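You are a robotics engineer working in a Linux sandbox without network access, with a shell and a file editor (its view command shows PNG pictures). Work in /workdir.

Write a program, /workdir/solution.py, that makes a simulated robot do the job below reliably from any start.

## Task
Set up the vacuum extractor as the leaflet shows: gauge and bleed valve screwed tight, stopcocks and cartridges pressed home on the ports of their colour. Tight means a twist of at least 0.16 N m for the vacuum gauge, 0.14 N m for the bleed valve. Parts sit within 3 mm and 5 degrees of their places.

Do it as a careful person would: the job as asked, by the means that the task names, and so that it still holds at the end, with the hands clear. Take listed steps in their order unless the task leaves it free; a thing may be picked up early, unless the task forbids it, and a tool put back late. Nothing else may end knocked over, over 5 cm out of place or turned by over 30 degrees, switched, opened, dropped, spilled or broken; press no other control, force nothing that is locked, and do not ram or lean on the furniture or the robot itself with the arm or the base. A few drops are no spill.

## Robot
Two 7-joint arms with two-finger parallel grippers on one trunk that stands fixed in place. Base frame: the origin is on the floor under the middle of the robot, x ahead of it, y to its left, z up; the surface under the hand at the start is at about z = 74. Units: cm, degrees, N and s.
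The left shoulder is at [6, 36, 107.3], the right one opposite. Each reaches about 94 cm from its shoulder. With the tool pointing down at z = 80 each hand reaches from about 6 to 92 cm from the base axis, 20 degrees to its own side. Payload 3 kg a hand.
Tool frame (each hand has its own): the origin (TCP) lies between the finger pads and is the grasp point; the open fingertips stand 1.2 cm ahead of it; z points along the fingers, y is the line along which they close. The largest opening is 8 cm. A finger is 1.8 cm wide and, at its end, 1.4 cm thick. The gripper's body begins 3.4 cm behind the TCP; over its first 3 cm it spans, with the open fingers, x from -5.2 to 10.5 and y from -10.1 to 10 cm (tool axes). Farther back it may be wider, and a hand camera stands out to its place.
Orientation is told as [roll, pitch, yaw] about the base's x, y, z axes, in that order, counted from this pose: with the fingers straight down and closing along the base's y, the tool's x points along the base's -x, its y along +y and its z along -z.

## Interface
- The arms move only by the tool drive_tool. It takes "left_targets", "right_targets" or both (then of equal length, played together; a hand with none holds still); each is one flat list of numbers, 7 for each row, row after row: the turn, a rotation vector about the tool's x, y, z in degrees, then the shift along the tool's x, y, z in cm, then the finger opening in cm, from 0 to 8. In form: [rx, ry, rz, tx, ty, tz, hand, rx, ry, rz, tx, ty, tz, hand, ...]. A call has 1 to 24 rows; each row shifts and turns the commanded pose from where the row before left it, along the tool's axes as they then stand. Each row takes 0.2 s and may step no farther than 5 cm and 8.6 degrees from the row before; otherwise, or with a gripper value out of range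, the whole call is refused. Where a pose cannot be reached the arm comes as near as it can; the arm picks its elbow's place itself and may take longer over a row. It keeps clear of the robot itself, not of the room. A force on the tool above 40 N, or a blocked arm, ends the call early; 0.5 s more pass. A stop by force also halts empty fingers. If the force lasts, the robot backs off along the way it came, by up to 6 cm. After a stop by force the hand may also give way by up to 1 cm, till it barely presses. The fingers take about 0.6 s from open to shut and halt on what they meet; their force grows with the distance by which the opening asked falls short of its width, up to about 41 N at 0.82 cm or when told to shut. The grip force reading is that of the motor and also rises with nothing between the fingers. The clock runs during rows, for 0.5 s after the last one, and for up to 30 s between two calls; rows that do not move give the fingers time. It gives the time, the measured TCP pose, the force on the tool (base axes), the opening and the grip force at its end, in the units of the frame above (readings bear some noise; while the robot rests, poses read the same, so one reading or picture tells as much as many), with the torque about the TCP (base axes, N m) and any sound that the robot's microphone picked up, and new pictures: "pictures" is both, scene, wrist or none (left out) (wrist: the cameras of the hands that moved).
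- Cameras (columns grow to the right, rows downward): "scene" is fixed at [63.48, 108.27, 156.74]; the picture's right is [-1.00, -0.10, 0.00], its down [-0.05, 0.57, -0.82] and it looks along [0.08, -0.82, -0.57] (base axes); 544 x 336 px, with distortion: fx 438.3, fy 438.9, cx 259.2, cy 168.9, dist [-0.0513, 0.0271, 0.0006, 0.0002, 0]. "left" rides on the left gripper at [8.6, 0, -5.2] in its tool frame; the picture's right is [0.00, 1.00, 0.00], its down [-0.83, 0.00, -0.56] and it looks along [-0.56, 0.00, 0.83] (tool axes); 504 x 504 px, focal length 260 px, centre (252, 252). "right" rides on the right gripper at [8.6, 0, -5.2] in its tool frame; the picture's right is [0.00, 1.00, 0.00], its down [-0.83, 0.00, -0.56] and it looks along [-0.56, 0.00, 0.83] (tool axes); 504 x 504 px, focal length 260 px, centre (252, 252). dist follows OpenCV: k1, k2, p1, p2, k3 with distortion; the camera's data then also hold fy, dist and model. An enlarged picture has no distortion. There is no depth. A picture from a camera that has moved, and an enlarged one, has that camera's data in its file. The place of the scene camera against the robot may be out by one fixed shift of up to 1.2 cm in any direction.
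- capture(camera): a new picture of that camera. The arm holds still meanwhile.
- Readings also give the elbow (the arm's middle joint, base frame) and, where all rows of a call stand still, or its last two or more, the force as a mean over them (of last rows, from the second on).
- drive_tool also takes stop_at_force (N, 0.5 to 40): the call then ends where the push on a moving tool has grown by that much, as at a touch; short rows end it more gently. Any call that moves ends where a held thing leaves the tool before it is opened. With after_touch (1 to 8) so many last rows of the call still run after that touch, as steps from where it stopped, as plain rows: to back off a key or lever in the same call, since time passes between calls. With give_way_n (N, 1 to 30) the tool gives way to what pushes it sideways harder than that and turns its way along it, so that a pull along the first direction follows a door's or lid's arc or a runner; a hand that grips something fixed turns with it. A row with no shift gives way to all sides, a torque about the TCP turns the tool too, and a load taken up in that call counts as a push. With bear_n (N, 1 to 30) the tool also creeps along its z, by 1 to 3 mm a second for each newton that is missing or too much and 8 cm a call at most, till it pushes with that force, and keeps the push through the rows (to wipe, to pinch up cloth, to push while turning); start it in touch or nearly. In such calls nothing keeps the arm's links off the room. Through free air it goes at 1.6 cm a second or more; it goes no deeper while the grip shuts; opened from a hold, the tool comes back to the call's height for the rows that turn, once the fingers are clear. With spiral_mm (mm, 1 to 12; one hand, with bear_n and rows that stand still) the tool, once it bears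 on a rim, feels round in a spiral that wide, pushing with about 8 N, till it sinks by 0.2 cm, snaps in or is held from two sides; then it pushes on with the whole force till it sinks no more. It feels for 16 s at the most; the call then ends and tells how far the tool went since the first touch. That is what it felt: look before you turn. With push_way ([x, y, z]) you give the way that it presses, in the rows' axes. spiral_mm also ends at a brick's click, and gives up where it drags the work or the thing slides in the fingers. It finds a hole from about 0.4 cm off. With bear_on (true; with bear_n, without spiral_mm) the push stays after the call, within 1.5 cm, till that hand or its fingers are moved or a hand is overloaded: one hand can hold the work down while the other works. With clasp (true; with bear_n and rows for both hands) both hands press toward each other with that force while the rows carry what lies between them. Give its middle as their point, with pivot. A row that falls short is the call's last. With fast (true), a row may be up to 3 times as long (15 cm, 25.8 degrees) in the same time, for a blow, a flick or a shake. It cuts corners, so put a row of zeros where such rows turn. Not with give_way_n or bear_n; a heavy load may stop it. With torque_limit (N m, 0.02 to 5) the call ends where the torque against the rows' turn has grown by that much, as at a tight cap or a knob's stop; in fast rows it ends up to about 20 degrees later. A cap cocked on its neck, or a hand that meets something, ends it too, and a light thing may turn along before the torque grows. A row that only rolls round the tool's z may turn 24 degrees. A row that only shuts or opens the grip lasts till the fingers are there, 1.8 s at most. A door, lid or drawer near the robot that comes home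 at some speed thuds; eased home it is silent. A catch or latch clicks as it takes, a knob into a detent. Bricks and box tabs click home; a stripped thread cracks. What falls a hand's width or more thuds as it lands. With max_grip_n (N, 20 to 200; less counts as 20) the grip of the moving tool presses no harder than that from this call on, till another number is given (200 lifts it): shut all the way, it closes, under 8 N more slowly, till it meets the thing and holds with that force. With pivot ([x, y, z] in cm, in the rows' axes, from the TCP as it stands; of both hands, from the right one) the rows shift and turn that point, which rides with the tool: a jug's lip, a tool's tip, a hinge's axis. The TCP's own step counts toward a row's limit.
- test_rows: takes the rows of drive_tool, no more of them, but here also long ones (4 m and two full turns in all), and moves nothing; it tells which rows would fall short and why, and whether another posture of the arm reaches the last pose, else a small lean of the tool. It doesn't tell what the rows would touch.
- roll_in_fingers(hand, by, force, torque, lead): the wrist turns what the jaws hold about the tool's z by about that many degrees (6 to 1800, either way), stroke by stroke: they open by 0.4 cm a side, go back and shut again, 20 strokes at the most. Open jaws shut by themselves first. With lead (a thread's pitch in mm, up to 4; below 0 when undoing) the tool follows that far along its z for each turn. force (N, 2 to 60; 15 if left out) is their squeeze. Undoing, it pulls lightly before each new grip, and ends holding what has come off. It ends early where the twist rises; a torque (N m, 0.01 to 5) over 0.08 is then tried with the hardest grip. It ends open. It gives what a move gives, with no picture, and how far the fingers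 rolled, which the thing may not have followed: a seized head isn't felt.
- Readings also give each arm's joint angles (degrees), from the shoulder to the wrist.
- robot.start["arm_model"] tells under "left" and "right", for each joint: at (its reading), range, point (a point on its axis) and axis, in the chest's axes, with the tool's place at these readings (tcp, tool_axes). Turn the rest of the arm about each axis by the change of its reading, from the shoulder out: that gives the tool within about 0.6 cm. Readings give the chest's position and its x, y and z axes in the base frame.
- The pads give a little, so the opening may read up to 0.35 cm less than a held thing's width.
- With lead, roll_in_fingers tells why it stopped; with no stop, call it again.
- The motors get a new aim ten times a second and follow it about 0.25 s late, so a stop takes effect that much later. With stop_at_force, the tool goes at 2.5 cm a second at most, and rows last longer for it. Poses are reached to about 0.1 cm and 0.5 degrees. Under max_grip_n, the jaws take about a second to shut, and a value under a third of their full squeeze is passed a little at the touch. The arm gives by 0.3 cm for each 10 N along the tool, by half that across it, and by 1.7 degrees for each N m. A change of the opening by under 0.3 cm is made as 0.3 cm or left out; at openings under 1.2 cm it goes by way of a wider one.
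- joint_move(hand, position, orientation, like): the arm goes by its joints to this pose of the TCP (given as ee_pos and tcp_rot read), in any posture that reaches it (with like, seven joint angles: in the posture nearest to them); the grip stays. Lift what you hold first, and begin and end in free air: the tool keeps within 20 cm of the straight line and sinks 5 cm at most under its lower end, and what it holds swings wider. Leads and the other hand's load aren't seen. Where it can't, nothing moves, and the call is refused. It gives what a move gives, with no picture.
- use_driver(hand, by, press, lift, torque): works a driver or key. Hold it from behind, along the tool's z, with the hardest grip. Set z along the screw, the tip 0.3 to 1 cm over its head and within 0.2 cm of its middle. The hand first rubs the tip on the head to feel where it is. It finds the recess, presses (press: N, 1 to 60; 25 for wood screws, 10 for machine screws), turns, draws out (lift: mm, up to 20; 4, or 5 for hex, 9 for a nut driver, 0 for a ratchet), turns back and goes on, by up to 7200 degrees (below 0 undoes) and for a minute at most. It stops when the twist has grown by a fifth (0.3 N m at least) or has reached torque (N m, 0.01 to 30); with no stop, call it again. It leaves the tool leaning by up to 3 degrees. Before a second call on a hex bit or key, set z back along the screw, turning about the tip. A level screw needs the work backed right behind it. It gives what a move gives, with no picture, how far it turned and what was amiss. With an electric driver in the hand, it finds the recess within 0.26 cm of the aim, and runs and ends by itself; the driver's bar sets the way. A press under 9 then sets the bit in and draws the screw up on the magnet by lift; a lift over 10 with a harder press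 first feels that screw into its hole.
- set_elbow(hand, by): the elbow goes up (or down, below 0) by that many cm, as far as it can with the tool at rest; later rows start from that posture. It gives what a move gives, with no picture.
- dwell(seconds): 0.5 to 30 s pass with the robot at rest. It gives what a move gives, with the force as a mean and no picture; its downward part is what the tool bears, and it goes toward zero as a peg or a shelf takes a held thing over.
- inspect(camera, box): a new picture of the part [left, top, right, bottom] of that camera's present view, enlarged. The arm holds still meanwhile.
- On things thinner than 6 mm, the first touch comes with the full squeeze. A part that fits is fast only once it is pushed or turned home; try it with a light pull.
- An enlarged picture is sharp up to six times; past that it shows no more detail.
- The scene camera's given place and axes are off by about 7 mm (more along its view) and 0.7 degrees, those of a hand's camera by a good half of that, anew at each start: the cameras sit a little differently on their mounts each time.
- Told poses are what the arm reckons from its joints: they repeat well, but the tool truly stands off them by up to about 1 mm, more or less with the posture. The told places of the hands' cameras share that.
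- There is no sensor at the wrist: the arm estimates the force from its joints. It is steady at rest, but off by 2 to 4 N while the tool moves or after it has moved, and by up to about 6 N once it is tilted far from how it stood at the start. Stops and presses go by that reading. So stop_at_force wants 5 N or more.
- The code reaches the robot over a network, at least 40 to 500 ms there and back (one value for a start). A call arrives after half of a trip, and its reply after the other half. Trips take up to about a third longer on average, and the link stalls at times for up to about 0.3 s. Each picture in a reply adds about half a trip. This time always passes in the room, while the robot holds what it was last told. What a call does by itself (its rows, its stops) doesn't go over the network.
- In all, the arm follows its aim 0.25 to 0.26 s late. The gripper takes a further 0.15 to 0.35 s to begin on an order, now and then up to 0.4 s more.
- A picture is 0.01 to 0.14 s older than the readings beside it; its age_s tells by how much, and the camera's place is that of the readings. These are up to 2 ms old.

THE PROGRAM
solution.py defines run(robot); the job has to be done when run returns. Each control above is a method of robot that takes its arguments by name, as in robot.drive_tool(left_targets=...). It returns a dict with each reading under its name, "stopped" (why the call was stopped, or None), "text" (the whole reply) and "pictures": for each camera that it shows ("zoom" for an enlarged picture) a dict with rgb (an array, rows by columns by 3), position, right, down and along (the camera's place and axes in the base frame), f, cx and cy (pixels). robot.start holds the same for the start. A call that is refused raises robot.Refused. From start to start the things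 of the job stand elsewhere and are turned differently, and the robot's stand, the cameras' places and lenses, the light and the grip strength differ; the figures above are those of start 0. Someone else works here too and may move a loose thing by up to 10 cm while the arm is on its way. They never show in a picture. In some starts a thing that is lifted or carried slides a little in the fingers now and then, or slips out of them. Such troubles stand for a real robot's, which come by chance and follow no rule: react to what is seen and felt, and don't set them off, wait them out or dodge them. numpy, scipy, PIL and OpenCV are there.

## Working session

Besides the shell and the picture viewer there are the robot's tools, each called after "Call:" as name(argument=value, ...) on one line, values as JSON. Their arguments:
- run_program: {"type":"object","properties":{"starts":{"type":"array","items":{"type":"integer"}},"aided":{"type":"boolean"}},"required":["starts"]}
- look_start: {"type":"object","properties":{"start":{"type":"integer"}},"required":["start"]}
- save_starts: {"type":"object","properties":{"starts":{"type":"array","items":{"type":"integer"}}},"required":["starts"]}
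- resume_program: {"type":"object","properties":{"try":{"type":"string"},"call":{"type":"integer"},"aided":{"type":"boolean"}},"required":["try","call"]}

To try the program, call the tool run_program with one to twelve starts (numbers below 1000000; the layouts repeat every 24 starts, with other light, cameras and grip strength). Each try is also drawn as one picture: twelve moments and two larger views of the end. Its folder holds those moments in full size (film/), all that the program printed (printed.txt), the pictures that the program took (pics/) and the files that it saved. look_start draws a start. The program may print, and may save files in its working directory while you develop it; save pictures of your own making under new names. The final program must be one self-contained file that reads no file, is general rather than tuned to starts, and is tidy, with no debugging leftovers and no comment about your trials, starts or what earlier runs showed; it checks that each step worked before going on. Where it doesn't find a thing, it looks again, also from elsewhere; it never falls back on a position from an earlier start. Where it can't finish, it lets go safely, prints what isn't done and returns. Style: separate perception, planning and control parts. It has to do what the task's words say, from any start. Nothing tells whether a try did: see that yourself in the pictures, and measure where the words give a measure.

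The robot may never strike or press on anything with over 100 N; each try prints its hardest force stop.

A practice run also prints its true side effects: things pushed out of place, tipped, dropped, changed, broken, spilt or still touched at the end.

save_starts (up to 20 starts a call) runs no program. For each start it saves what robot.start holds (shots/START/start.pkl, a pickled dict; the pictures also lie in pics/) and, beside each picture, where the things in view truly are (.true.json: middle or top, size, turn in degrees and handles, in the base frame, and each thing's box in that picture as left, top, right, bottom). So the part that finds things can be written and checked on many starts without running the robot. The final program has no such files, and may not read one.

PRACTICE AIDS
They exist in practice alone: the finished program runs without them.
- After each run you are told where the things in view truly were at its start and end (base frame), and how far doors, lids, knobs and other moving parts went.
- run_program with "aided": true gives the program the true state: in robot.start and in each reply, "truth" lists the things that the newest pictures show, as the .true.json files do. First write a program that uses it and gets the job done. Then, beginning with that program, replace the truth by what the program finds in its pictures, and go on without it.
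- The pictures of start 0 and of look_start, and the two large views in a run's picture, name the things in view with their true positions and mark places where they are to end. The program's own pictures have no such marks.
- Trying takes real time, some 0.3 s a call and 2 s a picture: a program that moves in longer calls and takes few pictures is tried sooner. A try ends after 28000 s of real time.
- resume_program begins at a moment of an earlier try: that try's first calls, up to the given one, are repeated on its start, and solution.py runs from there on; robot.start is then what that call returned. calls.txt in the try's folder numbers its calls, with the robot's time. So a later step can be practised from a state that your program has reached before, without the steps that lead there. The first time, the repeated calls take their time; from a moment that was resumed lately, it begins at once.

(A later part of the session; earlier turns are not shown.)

```bash
cd /workdir && cat src/3_planning.py
```

```text
# ======================================================================
# Planning
# ======================================================================

SIGN = {"left": 1, "right": -1}
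OTHER = {"left": "right", "right": "left"}
# The hand that handles each part.
SIDE = {"tank": "left", "rack": "left", "tube": "left", "gauge": "left", "valve": "left",
        "lid": "right", "stopcock": "right", "cartridge": "right"}
SHOULDER = {side: np.array([6, 36 * sign, 107.3]) for side, sign in SIGN.items()}


def split(tool, side):
    """A tool's orientation as a lean (rotation vector) after a yaw, counted within the wrist's range."""
    axis = np.cross((0, 0, -1), tool[:3, 2])
    lean = axis * (180 - tilt_of(tool)) / max(np.linalg.norm(axis), 1e-9)
    middle = -85 * SIGN[side]
    return np.r_[lean, middle + wrap(yaw_of(turn(*-lean) @ tool @ FINGERS_DOWN) - middle)]


def between(start, goal, side, step, angle=8.0):
    """Tool poses along the straight way, without the start."""
    begin, end = (np.r_[pose[:3, 3], split(pose, side)] for pose in (start, goal))
    span = end - begin
    count = int(np.ceil(max(np.linalg.norm(span[:3]) / step, (np.linalg.norm(span[3:6]) + abs(span[6])) / angle, 1)))
    return [frame(*values[:3]) @ turn(*values[3:6]) @ tool_at((0, 0, 0), values[6])
            for values in np.linspace(begin, end, count + 1)[1:]]


def route(start, goal, side, body, things, floor, margin=1.5):
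    """Tool poses from start to goal that carry the body's points (tool frame) over the floor and the things."""
    poses = [start] + between(start, goal, side, 3.0)
    clouds = [apply(pose, body) for pose in poses]
    needed = np.array([pose[2, 3] + max(lift_over(points, things, margin), floor - points[:, 2].min())
                       for pose, points in zip(poses, clouds)])
    needed = np.max([needed, np.r_[needed[1:], 0], np.r_[0, needed[:-1]]], axis=0)
    heights = np.minimum(np.maximum.accumulate(needed), np.maximum.accumulate(needed[::-1])[::-1])
    poses = [raised(pose, height - pose[2, 3]) for pose, height in zip(poses, heights)]
    return [poses[0], *poses, poses[-1], goal, goal]


def short_of(tool, distance):
    """The tool pose drawn back as nearly upward as it can go without a finger brushing what lies between them."""
    way = np.eye(3)[2] - tool[2, 1] * tool[:3, 1]
    return moved(tool, distance * way / np.linalg.norm(way))


def lift_over(points, things, margin):
    """How far the points must rise to pass over the things."""
    lift = 0
    for thing in things:
        level = inv(upright(thing.pose))
        corners, local = apply(level @ thing.pose, thing.shape.corners), apply(level, points)
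        low, high = corners.min(0) - margin, corners.max(0) + margin
        over = ((local > low) & (local < high))[:, :2].all(1)
        if over.any():
            lift = max(lift, high[2] - local[over, 2].min())
    return lift


def wrist_points(tool, side):
    """The wrist's middle, and the end of the forearm, which stands off it toward the shoulder."""
    wrist = apply(tool, (0, 0, -20.7))
    aside = np.cross(tool[:3, 2], np.cross(SHOULDER[side] - wrist, tool[:3, 2]))
    return np.array([wrist, wrist + 8.8 * aside / np.linalg.norm(aside)])


def forearm_points(tool, side):
    """The middles of balls round the wrist and the forearm, which has a side plate toward the other arm."""
    wrist, end = wrist_points(tool, side)
    back = SHOULDER[side] + (0, 0, 15) - end
    inner = SIGN[side] * np.cross(back, tool[:3, 2])
    back, inner = (vector / np.linalg.norm(vector) for vector in (back, inner))
    return np.array([wrist, end, end + 6.5 * inner, end + 5.5 * inner + 9 * back, end + 3 * inner + 18 * back])


def reach_margin(tool, side):
    """How much farther the arm could stretch; below 0 where the pose is beyond the arm or the wrist."""
    wrist, forearm = wrist_points(tool, side) - SHOULDER[side]
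    roll = SIGN[side] * (split(tool, side)[3] - bearing(wrist))
    most_lean = min(69, 47 + abs(wrap(bearing(tool[:, 2]) - bearing(wrist))) / 2)
    return min(71.9 - np.linalg.norm(forearm), (roll + 195) / 3, (80 - roll) / 3, (most_lean - 180 + tilt_of(tool)) / 3)


def within_reach(tool, side):
    """The tool pose, drawn level toward the shoulder if it lies too far out for the arm."""
    while np.linalg.norm(wrist_points(tool, side)[1] - SHOULDER[side]) > 71.4:
        inward = (SHOULDER[side] - tool[:3, 3]) * (1, 1, 0)
        tool = moved(tool, 0.5 * inward / np.linalg.norm(inward))
    return tool


def clearance(points, things, enough=3.0, from_above=True):
    """The least distance, up to enough, of the points from the bench and the things."""
    least = min(enough, points[:, 2].min() - BENCH)
    columns = np.ascontiguousarray(points.T)
    for thing in things:
        pose = thing.pose
        corners = apply(pose, thing.shape.corners)
        (x0, y0, _), (x1, y1, z1), (x, y, z) = corners.min(0) - least, corners.max(0) + least, columns
        near = points[(x > x0) & (x < x1) & (y > y0) & (y < y1) & (z < z1)]
        if len(near) and least > -0.5:
            least = min(least, thing.shape.distance(apply(inv(pose), near), from_above and pose[2, 2] > 0.98))
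    return least


@lru_cache
def hand_points(opening):
    """The gripper's skin, closely spaced near the fingers."""
    fine, coarse = hand_shape(opening).skin(0.5), hand_shape(opening).skin(1.5)
    return np.vstack([fine[fine[:, 2] > -5], coarse[coarse[:, 2] <= -5]])


def pose_cost(tool, side, opening, things, rise=8):
    """How ill suited a tool pose is, with the way up from it; infinite where it is no option."""
    margin = min(reach_margin(tool, side), reach_margin(raised(tool, rise), side))
    if margin < 0.8:
        return np.inf
    hand = apply(tool, hand_points(opening))
    room = min(clearance(hand, things, 1.0), (BACK + 0.3 * (hand[:, 2] - BENCH) - hand[:, 0]).min())
    if room < 0.12 or (cramp := 6.8 - clearance(forearm_points(tool, side), things, 6.8)) > 1.6:
        return np.inf
    return 1 / room + 6 * cramp + 2 * max(0, 3.5 - margin) + abs(split(tool, side)[3] + 60 * SIGN[side]) / 200


def feasible(options):
    """Of tuples that begin with a cost, those where it is finite; the cheapest first."""
    return sorted((option for option in options if option[0] < np.inf), key=first)


def cheapest(options):
    """Of tuples that begin with a cost, the feasible one with the least; else an infinite cost and None."""
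    return next(iter(feasible(options)), (np.inf, None))


# For each part: the height of the TCP over its foot, the yaws of the hand against it, and whether it may lean.
# A stopcock turns between the pads unless they meet a pair of its six flats.
ANY_YAW = range(0, 360, 10)
GRIPS = {"rack": (9.4, (90, 270), False), "lid": (4.72, (90, 270), False),
         "tube": (9.55, ANY_YAW, True), "gauge": (3.1, ANY_YAW, False), "valve": (3.25, ANY_YAW, False),
         "stopcock": (4.12, range(0, 360, 60), False), "cartridge": (5.8, ANY_YAW, True)}
LONG = ("rack", "lid")
# These sit alike however they are turned about their axis.
ROUND = ("tube", "valve", "cartridge")


def plan_place(kind, grip, seat, side, things):
    """The cost and the tool pose that put a part, held at grip (in the tool frame), into a seat.

    In a holder a part may stand turned in any way, but a lever is best turned to the front.
    """
    spins = ANY_YAW if kind in ROUND or seat.base.kind in STOCK else (0,)
    options = []
    for spin in spins:
        tool = seat.pose @ turn(0, 0, spin) @ inv(grip)
        askew = abs(wrap(spin)) if SHAPES[kind].lever else 0
        options.append((pose_cost(tool, side, OPENING[kind], things) + askew / 60, tool))
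    return cheapest(options)


def mishaps(part, hold):
    """A cost for a hold that is like those that have failed on the part."""
    return 4 * sum(distance < 1 and angle < 25 for distance, angle in (apart(hold, bad) for bad in part.bad_holds))


def pick_options(part, side, things):
    """The cost and the tool pose, in the part's frame, of each way to take a standing part; the best first."""
    height, yaws, may_lean = GRIPS[part.kind]
    options = []
    for lean, yaw in itertools.product((0, 10, -10, 20, -20, 30, -30) if may_lean else (0,), yaws):
        hold = tool_at((0, 0, height), yaw, lean)
        cost = pose_cost(part.pose @ hold, side, OPENING[part.kind], things)
        options.append((cost + max(lean, -1.5 * lean) / 5 + mishaps(part, hold), hold))
    return feasible(options)


def plan_pick(part, seat, side, things):
    """The tool pose, in the part's frame, from which to take it: if possible one that also serves at the seat."""
    options, placing = pick_options(part, side, things), {}
    if not options:
        raise Trouble(f"no room or reach to take the {part}")
    least, best = np.inf, options[0][1]
    for cost, hold in options:
        if cost > least:
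            break
        key = (hold[2] if part.kind in ROUND else hold).round(3).tobytes()
        if key not in placing:
            placing[key] = plan_place(part.kind, inv(hold), seat, side, things)[0]
        if cost + placing[key] < least:
            least, best = cost + placing[key], hold
    return best


def corner_first(mouth, side):
    """Poses that lead a long part into the tank along two walls, first with the corner nearest the shoulder."""
    mirror = np.diag([-SIGN[side], -1, 1, 1])
    corner = frame(11.4, 3.5, 0)
    stages = ((-0.3, -0.3, 0.6, -7, 3), (-0.3, -0.3, -0.45, -7, 3), (0.22, -0.3, -0.45, -7, 3),
              (0.22, -0.3, -0.45, -7, 0), (0.22, 0.2, -0.45, -7, 0), (0.22, 0.2, -0.45, 0, 0),
              (0.22, 0.2, -0.6, 0, 0), (0, 0, -1.0, 0, 0))
    return [mouth @ mirror @ frame(x, y, z) @ corner @ turn(roll, pitch, 0) @ inv(corner) @ mirror
            for x, y, z, roll, pitch in stages]


def tank_grip(tank_pose, lean=0, tilt=0):
    """The tool pose that takes the tank by the middle of its front wall, leaning along it and tilted across it."""
    return tank_pose @ frame(0, -3.9, TANK_RIM - 0.8) @ turn(tilt, 0, 0) @ tool_at((0, 0, 0), 0, lean)


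def plan_tank_grip(tank_pose, things):
    """The lean and the tilt, as slight as may be, with which the hand gets at the tank; None if it cannot."""
    return cheapest((pose_cost(tank_grip(tank_pose, lean, tilt), SIDE["tank"], OPENING["tank"], things)
                     + abs(lean) / 3 + tilt, (lean, tilt))
                    for lean in (0, -7, -14, 7, 14) for tilt in range(0, 31, 3))[1]


def outline_gap(tank_pose, points):
    """The least level distance of the points from the tank's outline."""
    out = np.abs(apply(inv(tank_pose), points)[:, :2]) - (12.2, 4.2)
    return np.linalg.norm(np.maximum(out, 0), axis=1).min(initial=np.inf)


def room_needed(part, side, things):
    """For each way to take a part, the points of the hand that lie low enough to meet the closed tank."""
    hand = hand_shape(OPENING[part.kind]).skin(1.0)
    clouds = [apply(part.pose @ hold, hand) for _, hold in pick_options(part, side, things)
              if part.kind != "stopcock" or abs(hold[1, 1]) > 0.99]
    return [points[points[:, 2] < BENCH + TANK_RIM + 1.5] for points in clouds]


def plan_tank(tank, things):
    """A place near the tank's own where both hands reach its ports and that leaves room at the small parts."""
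    start = upright(tank.pose)
    others = np.vstack([thing.points(1.0) for thing in things])
    needs = [room_needed(part, SIDE[part.kind], [thing for thing in things if thing is not part])
             for part in things if part.kind in ("gauge", "valve", "stopcock")]

    def effort(place):
        margin = min(reach_margin(tool_at(apply(place, (x, 0, 22)), -60 * SIGN[side]), side)
                     for side, x in (("right", PORTS[0]), ("left", BOSSES["valve"])))
        distance, angle = apart(start, place)
        return 15 * max(0, 2.8 - margin) + (distance > 0) * 8 + distance + angle / 10

    def hindrance(place):
        for options in needs:
            free = sum(outline_gap(place, points) > 0.8 for points in options)
            if free < len(options) / 5:
                return np.inf
        if place is start:
            return 0
        if outline_gap(place, others) < 1.8:
            return np.inf
        way = between(tank_grip(start), tank_grip(place), "left", 1.5)
        return 3 * max(lift_over(apply(tool, base), things, 1.2) for tool in way)

    base = apply(inv(tank_grip(np.eye(4))), Shape().rectangle(12.2, 4.2, 0).points)
    places = [start] + [frame(x, y, start[2, 3], yaw) for x in range(58, 80) for y in range(-6, 17)
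                        for yaw in range(-110, -60, 10)]
    best, least = start, np.inf
    for cost, place in feasible(zip(map(effort, places), places)):
        if cost > least:
            break
        cost += hindrance(place)
        if cost < least:
            best, least = place, cost
    return best


def plan_views(points, side, things):
    """Two tool poses, well apart, from which the hand's camera sees most of the points."""
    middle, hand = points.mean(0), hand_shape(3.0)
    inward = (SHOULDER[side] - middle) * (1, 1, 0) / np.linalg.norm((SHOULDER[side] - middle)[:2])
    options = []
    for yaw, back, pitch in itertools.product(range(0, 360, 30), (0, 6, 12, 18), (0, -20, 20)):
        tool = tool_at(middle + back * inward + (0, 0, 13), yaw, pitch)
        tool = raised(tool, lift_over(apply(tool, hand_points(3.0)), things, 2))
        if reach_margin(tool, side) > 1.5:
            camera = tool @ MOUNT
            local = apply(inv(camera), points)
            seen = (np.abs(local[:, :2]) < 0.85 * local[:, 2:]).all(1)
            seen &= ~hidden(points, camera[:3, 3], [(hand, tool), *screens_of(things)], 0.3)
            options.append((np.linalg.norm(local.mean(0)) / 100 + abs(pitch) / 600 - seen.mean(), tool))
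    if not options:
        raise Trouble("no camera gets near enough")
    best = cheapest(options)[1]
    second = cheapest(option for option in options if apart(option[1] @ MOUNT, best @ MOUNT)[0] > 11)[1]
    return [best] if second is None else [best, second]


# The heights on a fallen part's axis at which the pads may close.
STATIONS = {"tube": (8.4, 6.5, 9.3, 4, 1), "gauge": (2.85, 1.95), "valve": (2.85, 1.85),
            "stopcock": (3.0, 2.4, 1.75, 1.1), "cartridge": (5.9, 3.7, 1.6), "rack": (8.6, 9.4, 7.6)}
# The hand's pitches at the bench; beyond them its body meets the bench before the fingers.
PITCHES = (0, 15, 27, 40, 52, -15, -27)


def has_fallen_over(part):
    """Tells whether a part has to be stood up before it can be taken by its usual grip."""
    return part.carrier is None and part.kind in STATIONS and (part.kind not in LONG or tilt_of(part.pose) > 40)


def between_pads(points, margin):
    """The middle and the width, along the tool's y, of those points (tool frame) that closing fingers meet."""
    met = points[(np.abs(points[:, [0, 2]] - (0, 0.3)) < 0.9 + margin).all(1), 1]
    return ((met.max() + met.min()) / 2, np.ptp(met)) if len(met) else (0, 0)


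def fallen_options(part, side, things, attitudes, shifts):
    """Cost, tool pose and opening of each way to take a fallen part, with the hand in one of the attitudes.

    Where the hand is shifted along its closing line, one finger sweeps the part toward the other.
    """
    skin, stations, options = part.points(0.25), STATIONS[part.kind], []
    ground = ground_under(skin)
    for station, attitude, aside in itertools.product(stations, attitudes, (0, 0.55, -0.55)):
        point = apply(part.pose, (0, 0, station))
        tool = off_ground(moved(attitude, point) @ frame(aside, 0, -0.2), 2.0, ground)
        middle, width = between_pads(apply(inv(tool), skin), 0.15)
        for shift in shifts if width > 0 and reach_margin(tool, side) > -2 else ():
            opening = np.ceil(4 * width + 8 * abs(shift) + 2.4) / 4
            shifted = off_ground(tool @ frame(0, middle + shift), min(opening, 8), ground)
            x, _, z = apply(inv(shifted), point)
            if opening <= 8 and abs(x) < 0.85 and z < 1.0:
                cost = pose_cost(shifted, side, opening, [*things, part], 5) + mishaps(part, inv(part.pose) @ shifted)
                options.append((cost + abs(aside) + abs(shift) + abs(station - stations[0]) / 4, shifted, opening))
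    return feasible(options)


def ground_under(points):
    """The height of the bench, or of the thing on top of which the points lie."""
    lowest = points[:, 2].min()
    return lowest if lowest > BENCH + 1 else BENCH


def off_ground(tool, opening, ground):
    """The tool pose, raised if need be until the hand clears the ground."""
    return raised(tool, max(0, ground + 0.15 - tool[2, 3] - (hand_points(opening) @ tool[2, :3]).min()))


def settled_grips(part):
    """The ways (tool frame) in which a part just picked off the bench may have settled between the pads."""
    square = turn(0, 0, -((bearing(part.local[:, 2]) + 90) % 180 - 90)) @ part.local
    grips = [part.local, turn(0, -25, 0) @ square, turn(0, 25, 0) @ square]
    grips += [square @ turn(0, 0, spin) for spin in (range(-30, 31, 15) if part.shape.lever else (0,))]
    return [frame(0, -between_pads(apply(grip, part.shape.skin(0.25)), 0)[0]) @ grip for grip in grips]


def plan_stand(kind, grip, slots, side, things):
    """The cost and the slot in which a held part is best stood up."""
    return cheapest((plan_place(kind, grip, slot, side, things)[0], slot) for slot in slots)


def laying_pitch(kind, grip):
    """The hand's pitch for putting a held part on the bench, the TCP's height there, and how ill the part then lies."""
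    body = apply(grip, SHAPES[kind].skin())
    options = []
    for pitch in range(-54, 55, 2):
        tool = tool_at((0, 0, 0), 0, pitch)
        part, hand = (apply(tool, points)[:, 2].min() for points in (body, hand_points(3.0)))
        misfit = abs(tilt_of(tool @ grip) - (90 if kind in TELLTALE else 0)) + abs(pitch) / 50
        options.append((misfit + 40 * max(0, part - hand), pitch, BENCH + max(0.03 - part, 0.15 - hand)))
    return cheapest(options)


def plan_lay(kind, grip, side, things, start):
    """The tool pose that puts a held part on a clear patch away from the start, where its own hand can take it."""
    _, pitch, z = laying_pitch(kind, grip)
    spots = [np.array([x, y * SIGN[SIDE[kind]], z]) for x in range(60, 78, 3) for y in range(-6, 43, 3)]
    spots = [spot for spot in spots if level_distance(frame(*spot), start) > 5]
    spots = feasible((spot[0] / 10 - room_at(spot, things), spot)
                     for spot in spots if reach_margin(tool_at(spot, -60 * SIGN[side]), side) > 3)
    options = []
    for (cost, spot), yaw in itertools.product(spots[:12], range(0, 360, 20)):
        tool = tool_at(spot, yaw, pitch)
        pose = tool @ grip
        if clearance(apply(raised(pose, 1.2), SHAPES[kind].skin(1.0)), things) > 1:
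            again = tool if kind in LONG else tool_at(spot + (0, 0, 1), bearing(pose[:, 2]), max(PITCHES))
            cost += pose_cost(tool, side, 8.0, things) + min(30, pose_cost(again, SIDE[kind], 8.0, things))
            options.append((cost, tool))
    tool = cheapest(options)[1]
    if tool is None:
        raise Trouble(f"no clear patch for the {kind}")
    return tool


def room_at(spot, things):
    """The level distance, up to 14 cm, from a spot to the nearest thing."""
    return min([14, *(np.linalg.norm((thing.points(1.5) - spot)[:, :2], axis=1).min() for thing in things)])


def rescue_searches(part):
    """Side, attitudes and shifts with which to try for a fallen part: the plain ways first, then the awkward ones."""
    sides = sorted(SIGN, key=lambda side: side != SIDE[part.kind])
    around = range(0, 360, 12)
    square = around if abs(part.pose[2, 2]) > 0.97 else bearing(part.pose[:, 2]) + np.array([0, 180])
    for side in sides:
        yield side, [tool_at((0, 0, 0), yaw, pitch) for yaw in square for pitch in PITCHES], (0,)
    for shifts, side in itertools.product(((0,), (-2.8, -1.8, -0.8, 0.8, 1.8, 2.8)), sides):
        outward = bearing(part.pose[:3, 3] - SHOULDER[side])
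        leaning = [frame(yaw=outward) @ turn(0, -lean, 0) @ tool_at((0, 0, 0), yaw)
                   for lean in (8, 15, 24) for yaw in around]
        yield side, leaning + [tool_at((0, 0, 0), yaw, pitch) for yaw in around for pitch in PITCHES], shifts


def plan_rescue(part, slots, things):
    """Side, tool pose and opening with which to take a fallen part: to stand it up, or else to lay it down better."""
    for side, attitudes, shifts in rescue_searches(part):
        standing_up, laying = [], []
        for cost, tool, opening in fallen_options(part, side, things, attitudes, shifts)[:80]:
            grip = inv(tool) @ part.pose
            sideways, askew, along = grip[:3, 2]
            # To guide the part into a slot, the camera has to see it from the side, not along its axis.
            if along < -0.35 and sideways < 0.3 and abs(askew) < 0.15 and len(feasible(standing_up)) < 5:
                standing_up.append((cost + plan_stand(part.kind, grip, slots, side, things)[0], tool, opening))
            laying.append((cost + laying_pitch(part.kind, grip)[0] / 5 + 10 * abs(askew), tool, opening))
        if options := feasible(standing_up) or feasible(laying):
            return side, *options[0][1:]
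    raise Trouble(f"the {part} lies where no hand can take it")
```

```bash
cd /workdir && grep -n "^def \|^class " src/1_geometry.py src/2_perception.py | cut -c1-150; cat dev.py | head -80; cat exp.sh
```

```text
src/1_geometry.py:19:class Trouble(Exception):
src/1_geometry.py:23:class Moved(Trouble):
src/1_geometry.py:27:class Impasse(Trouble):
src/1_geometry.py:38:def frame(x=0.0, y=0.0, z=0.0, yaw=0.0):
src/1_geometry.py:44:def turn(rx, ry, rz):
src/1_geometry.py:51:def rotvec(pose):
src/1_geometry.py:55:def inv(pose):
src/1_geometry.py:59:def apply(pose, points):
src/1_geometry.py:63:def moved(pose, shift):
src/1_geometry.py:68:def raised(pose, height):
src/1_geometry.py:72:def yaw_of(pose):
src/1_geometry.py:76:def tilt_of(pose):
src/1_geometry.py:80:def upright(pose):
src/1_geometry.py:84:def bearing(vector):
src/1_geometry.py:88:def wrap(angle):
src/1_geometry.py:92:def facing_like(pose, other):
src/1_geometry.py:97:def level_distance(a, b):
src/1_geometry.py:101:def apart(a, b):
src/1_geometry.py:107:def differ(a, b):
src/1_geometry.py:116:def tool_at(point, yaw=0.0, pitch=0.0):
src/1_geometry.py:125:class Shape:
src/1_geometry.py:294:def feet_shape():
src/1_geometry.py:302:def label_shape():
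src/1_geometry.py:311:def tank_shape():
src/1_geometry.py:321:def rack_shape():
src/1_geometry.py:331:def lid_shape():
src/1_geometry.py:345:def tube_shape():
src/1_geometry.py:351:def gauge_shape():
src/1_geometry.py:359:def valve_shape():
src/1_geometry.py:365:def stopcock_shape():
src/1_geometry.py:375:def cartridge_shape():
src/1_geometry.py:382:def holder_shape(half_x, half_y, height):
src/1_geometry.py:387:def hand_shape(opening):
src/1_geometry.py:413:class Thing:
src/1_geometry.py:461:class Seat(namedtuple("Seat", "base spot depth push play")):
src/1_geometry.py:478:def free_slots(part):
src/2_perception.py:7:class View:
src/2_perception.py:67:def hidden(points, eye, screens, margin=0.04):
src/2_perception.py:76:def screens_of(things):
src/2_perception.py:80:def camera_pose(picture):
src/2_perception.py:87:def sweep(view, shape, pose, shifts, blur, most=160):
src/2_perception.py:102:def doubled(directions):
src/2_perception.py:106:def candidates(views, shape, poses, spans, steps, count=1, axes=np.eye(3), alike=10):
src/2_perception.py:128:def spun(pose, angles):
src/2_perception.py:133:def tipped(pose, height, tilts, step, spins=(0,)):
src/2_perception.py:141:def edge_offsets(view, pixels, normals, reach):
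src/2_perception.py:158:def edge_equations(view, shape, pose, reach, frames):
src/2_perception.py:176:def twist(motion):
src/2_perception.py:187:def fit(views, shape, guess, trust, slack=0.25, about=None):
src/2_perception.py:202:def edge_marks(views, shape, pose):
src/2_perception.py:213:def agreement(views, shape, pose):
src/2_perception.py:219:def lever_spin(views, lever, pose):
src/2_perception.py:230:def standing(pose):
src/2_perception.py:234:def best_fit(views, shape, guesses, trust, slack, about=None):
src/2_perception.py:244:def fit_standing(view, shape, pose):
src/2_perception.py:251:def fit_uncalibrated(view, shape, pose):
src/2_perception.py:257:def fit_held(view, shape, pose, tool):
src/2_perception.py:273:def search_bench(view, shape, middle, spans):
src/2_perception.py:282:def calibrate(groups, shape, poses):
src/2_perception.py:316:def point_equations(points, targets, frames):
src/2_perception.py:328:def hue_masks(rgb):
src/2_perception.py:334:def colour_name(colours):
src/2_perception.py:343:def ring_colour(view, pose, x, z, radius):
src/2_perception.py:358:def part_colour(view, part, pose):
src/2_perception.py:362:def colour_fits(views, part, pose):
src/2_perception.py:367:def telltales(view, part, things, count):
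src/2_perception.py:396:def refine(views, shape, guesses, height, spins=(0,), axes=np.eye(3)):
src/2_perception.py:404:def fit_fallen(views, part, point, eye):
src/2_perception.py:423:def fit_askew(views, shape, guesses):
src/2_perception.py:431:def search_askew(views, part):
src/2_perception.py:443:def fit_perched(views, part, spot):
"""helpers for offline work: from dev import *"""
import glob,pickle,time
_src=''.join(open(f).read() for f in sorted(glob.glob('/workdir/src/[1-5]_*.py')))
exec(compile(_src,'solution','exec'))
from tools_montage import montage
from truth import layout
def overlay(view,items,gain=1.3,r=14):
    im=cv2.convertScaleAbs(view.rgb[...,::-1],alpha=gain)
    for shape,pose in items:
        for u in view.project(view.edges(shape,pose)[0]): cv2.circle(im,tuple((u*16).astype(int)),r,(255,0,255),-1,cv2.LINE_AA,4)
    return im
def load_view(p):
    v=View.__new__(View); v.rgb=p['rgb'] if p['rgb'].ndim==3 else cv2.imdecode(p['rgb'],1); v.smooth=cv2.GaussianBlur(v.rgb.astype(np.float32),(0,0),0.8)
    v.told,v.pose,v.focal,v.centre=p['told'],p['pose'],p['f'],p['centre']; v.size=np.array(v.rgb.shape[1::-1]); v.fields={}; v.screens=[]
    for sol,P in p['screens']:
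        s=Shape(); s.solids=sol; v.screens.append((s,P))
    return v
def logs(run): return pickle.load(open(glob.glob(f'/workdir/runs/*{run}*/log.pkl')[-1],'rb'))
def world(run,call):
    S=pickle.load(open(glob.glob(f'/workdir/runs/*{run}*/states.pkl')[-1],'rb'))[call]
    T=[Thing(e[0],np.array(e[2])) for e in S['things']]
    for t,(k,c,p,i,h,lost,fast,bad) in zip(T,S['things']):
        t.colour,t.lost,t.fast,t.home,t.bad_holds=c,lost,fast,None if h is None else T[h],[np.array(b) for b in bad]
        if isinstance(i,int): t.put(np.array(p),T[i])
    return T
#!/bin/sh
cat src/[1-5]_*.py devtail.py ${1:-body.py} > solution.py && python -c "import solution"
```

```bash
cd /workdir && cat devtail.py | head -90; grep -n "roll_" runs/057_start100/log.txt | cut -c1-400; sed -n 80,90p runs/057_start100/calls.txt | cut -c1-600; grep "short" runs/057_start100/log.txt | head -3 | cut -c1-900
```

```text
# ---------------------------------------------------------------- dev only
import pickle as _pk, traceback as _tb, time as _time
LOG = []; NCALL = [0]
import builtins as _bi
_lf = []
def print(*a):
    if not _lf: _lf.append(open('log.txt', 'w'))
    _bi.print(*a, file=_lf[0], flush=True)
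def say(arm, tag=''):
    r = arm.readings; h = arm.side
    st = (r.get('stopped') or '').replace('the force on the tool changed by as much as was asked', 'touch').split('; the commanded')[0].replace('stopped in ', '')
    print(tag, 'call', NCALL[0], 't', r['time'], r[h+'_ee_pos'], r[h+'_tcp_rot'], 'F', r[h+'_ft_force'], 'Tz', r[h+'_wrist_torque'][2], 'o', r[h+'_opening'], r[h+'_finger_force'], st[:130], r.get('heard') or '')
def keep(view, tag, items=()):
    LOG.append(dict(tag=tag, rgb=cv2.imencode('.jpg', view.rgb, [1, 97, cv2.IMWRITE_JPEG_SAMPLING_FACTOR, cv2.IMWRITE_JPEG_SAMPLING_FACTOR_444])[1].ravel(), told=view.told, pose=view.pose, f=view.focal, centre=view.centre, screens=[(s.solids, p) for s, p in view.screens],
                    marks=[view.project(view.edges(s, p)[0]) for s, p in items], poses=[p for s, p in items], call=NCALL[0]))
def ps(p): return '(%.2f %.2f %.2f | yaw %.2f tilt %.2f)' % (*p[:3, 3], yaw_of(p), tilt_of(p))
def pl(p): return '(%.2f %.2f %.2f | dir %.0f tilt %.1f)' % (*p[:3, 3], bearing(p[:, 2]), tilt_of(p))
def dump(): _pk.dump(LOG, open('log.pkl', 'wb'))
def _wrap(name):
    f = getattr(Job, name)
    def g(self, arm, x, *a, **k):
        thing = x.base if name == 'measure_seat' else x
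        before = thing.pose.copy()
        out = f(self, arm, x, *a, **k)
        mark, view = out
        d = inv(arm.pose if name == 'measure_held' else upright(before))
        ch = (d @ thing.pose)[:3, 3] - (d @ before)[:3, 3]
        extra = part_colour(view, thing, thing.pose) if thing.colour and name == 'measure' else ''
        print('  [%d] %s %s %.2f %s change %s rot %s' % (len(LOG), name, thing, mark, ps(thing.pose), ch.round(2), rotvec(d @ thing.pose @ inv(before) @ inv(d)).round(2)), extra)
        keep(view, f'{name} {thing}', [(thing.whole, thing.pose)]); LOG[-1]['tool'] = arm.pose; LOG[-1]['before'] = before
        return out
    setattr(Job, name, g)
for _n in ('locate', 'measure', 'measure_held', 'measure_seat', 'measure_seated'): _wrap(_n)
_sb = search_bench
def search_bench(view, shape, middle, spans):
    r = _sb(view, shape, middle, spans)
    print('  [%d] search %.2f %s next %.2f' % (len(LOG), r[0][0], ps(r[0][1]), max([b for b, Q in r if apart(Q, r[0][1])[0] > 1] + [0])))
    keep(view, 'search', [(shape, r[0][1])]); return r
_cal = calibrate
def calibrate(groups, shape, poses):
    c, P = _cal(groups, shape, poses)
    print('  calib', c[:3, 3].round(2), rotvec(c).round(2), ps(P), [round(agreement([v], shape, P), 2) for g in groups for v in g]); return c, P
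_fp = fit_perched
def fit_perched(views, part, spot):
    m, P = _fp(views, part, spot)
    print('  [%d] perched %s %.2f %s off %s' % (len(LOG), part, m, ps(P), (P - spot)[:3, 3].round(2)))
    for v in views: keep(v, f'perched {part}', [(part.shape, P)])
    return m, P
_tt = telltales
def telltales(view, part, things, count):
    r = _tt(view, part, things, count)
    print('  [%d] telltales %s' % (len(LOG), part), [p.round(1).tolist() for p in r]); keep(view, f'overview {part}')
    LOG[-1]['marks'] = [view.project(np.array(r))] if r else []; LOG[-1]['things'] = [(t.kind, t.pose) for t in things]; LOG[-1]['lost'] = part.pose
    return r
_sa = search_askew
def search_askew(views, part):
    r = _sa(views, part); print('  [%d] askew' % len(LOG), [(round(m, 2), apply(p, (0, 0, part.shape.height / 2)).round(1).tolist(), round(yaw_of(p)), round(tilt_of(p))) for m, p in r[:2]])
    for v in views: keep(v, 'askew', [(part.shape, r[0][1])])
    return r
_so = Job.settle_on
def _s(self, part, views, fits):
    fits = sorted(fits, key=first, reverse=True); ok = _so(self, part, views, fits)
    P = part.pose if ok else fits[0][1]
    print('  [%d] settle %s %s' % (len(LOG), part, ok), pl(P), [(round(m, 2), round(tilt_of(p)), round(clearance(apply(p, part.shape.skin()), [t for t in self.others(part) if t is not part.home], from_above=False), 2)) for m, p in fits[:3]])
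    for v in views: keep(v, f'settle {part}', [(part.shape, P)]); LOG[-1]['things'] = [(t.kind, t.pose) for t in self.others(part)]
    return ok
Job.settle_on = _s
def truth_of(J, part):
    T = {}
    for cam in ('scene', 'left', 'right'):
        for t in J.arms['left'].robot.capture(camera=cam).get('truth', []):
            if part.kind in t['name'] and (part.colour or '') in t['name']: T[tuple(t['centre'])] = (t['centre'], t['yaw'], t['tilt'])
    known = [apply(t.pose, (0, 0, t.shape.height / 2)) for t in J.others(part) if t.kind == part.kind]
    return [t for t in T.values() if all(np.linalg.norm(t[0] - q) > 1 for q in known)]
_find = Job.find
def _f(self, part, seat):
    mark(self, 'find ' + str(part)); print('  lost at', ps(part.pose))
    try: _find(self, part, seat)
    finally: print('  FOUND' if not part.lost else '  NOT FOUND', part, 'on', part.carrier, 'mid', apply(part.pose, (0, 0, part.shape.height / 2)).round(1), pl(part.pose), 'truth', truth_of(self, part) if 'truth' in self.arms['left'].robot.start else '')
Job.find = _f
_pr = plan_rescue
def plan_rescue(part, slots, things):
    t = _time.process_time(); side, tool, opening = _pr(part, slots, things)
    print('  rescue', side, 'lean', split(tool, side).round(0), 'hold', (inv(part.pose) @ tool)[:3, 3].round(2), 'axis in tool', (inv(tool) @ part.pose)[:3, 2].round(2), opening, 'cpu %.0f' % (_time.process_time() - t))
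    return side, tool, opening
_pl = plan_lay
def plan_lay(kind, grip, side, things, start):
    t = _time.process_time(); tool = _pl(kind, grip, side, things, start)
36:    roll_ {'by': 1080, 'force': 15, 'torque': 0.34, 'lead': 1.0} 187.0 call 86 t 219.7 [64.31, 14.83, 91.05] [-0.8, -0.1, 89.8] F [0.7, 0.5, 1.4] Tz -0.04 o 3.89 20.0 the arm has no room for the strokes 
80 176.1 s drive_tool
81 176.2 s inspect
82 176.9 s inspect
83 178.1 s inspect
84 179.1 s drive_tool
85 180.7 s drive_tool
86 219.7 s roll_in_fingers
87 222.4 s drive_tool
88 223.6 s drive_tool
89 223.7 s inspect
90 226.4 s drive_tool
    !short 12.76 cm 71.3 deg [ 66.2   4.5 102.5] [-5. 14.  0. 20.] margin 6.7 time: 223.6 left_ee_pos: [64.4, 15.11, 95.69] left_tcp_rot: [-1.0, -0.3, 89.9] left_ft_force: [-0.2, -0.9, -2.7] left_wrist_torque: [0.17, -0.02, -0.22] left_opening: 3.89 left_finger_force: 0.0 left_
    !short 8.84 cm 60.1 deg [ 58.7  17.1 102.3] [   0.    0.    0. -210.] margin 1.6 time: 227.2 left_ee_pos: [64.39, 15.12, 95.83] left_tcp_rot: [-1.0, -0.3, 89.9] left_ft_force: [0.3, -0.1, -1.5] left_wrist_torque: [0.15, -0.03, -0.22] left_opening: 3.89 left_finger_force: 0.0 left_
    !short 6.13 cm 149.9 deg [ 64.4  15.  102.3] [  0.   0.   0. -60.] margin 16.4 time: 228.5 left_ee_pos: [64.4, 15.13, 96.2] left_tcp_rot: [-1.0, -0.3, 89.9] left_ft_force: [1.0, 1.3, 0.6] left_wrist_torque: [-0.15, 0.23, -0.1] left_opening: 3.89 left_finger_force: 0.0 left_joint
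```

```bash
cd /workdir && grep -h "roll_" runs/0[3-5]*/log.txt | awk '{ $1=""; print }' | sed -E 's/.*\] (\[[^]]*\]) F.* o [0-9.]+ [0-9.]+ (.*)/\1 \2/' | awk '{k=$4" "$5" "$6" "$7" "$8" "$9; c[k]++} END {for (k in c) print c[k], k}' | sort -rn | head; grep -l "no room for the strokes" runs/*/log.txt runs/*/printed.txt 2>/dev/null; grep -l "does not get tight" runs/*/log.txt runs/*/printed.txt 2>/dev/null
```

```text
133 the twist at the wrist rose
49 15, 'torque': 0.34, 'lead': 1.0} 1080.0
32 15, 'torque': 0.27, 'lead': 1.0} 1080.0
6 15, 'torque': 0.34, 'lead': 1.0} 1070.0
6 15, 'torque': 0.34, 'lead': 1.0} 1050.0
5 15, 'torque': 0.34, 'lead': 1.0} 1060.0
2 15, 'torque': 0.27, 'lead': 1.0} 1070.0
1 the arm has no room for
1 15, 'torque': 0.34, 'lead': 1.0} 1030.0
1 15, 'torque': 0.34, 'lead': 1.0} 1020.0
runs/057_start100/log.txt
runs/057_start100/log.txt
```

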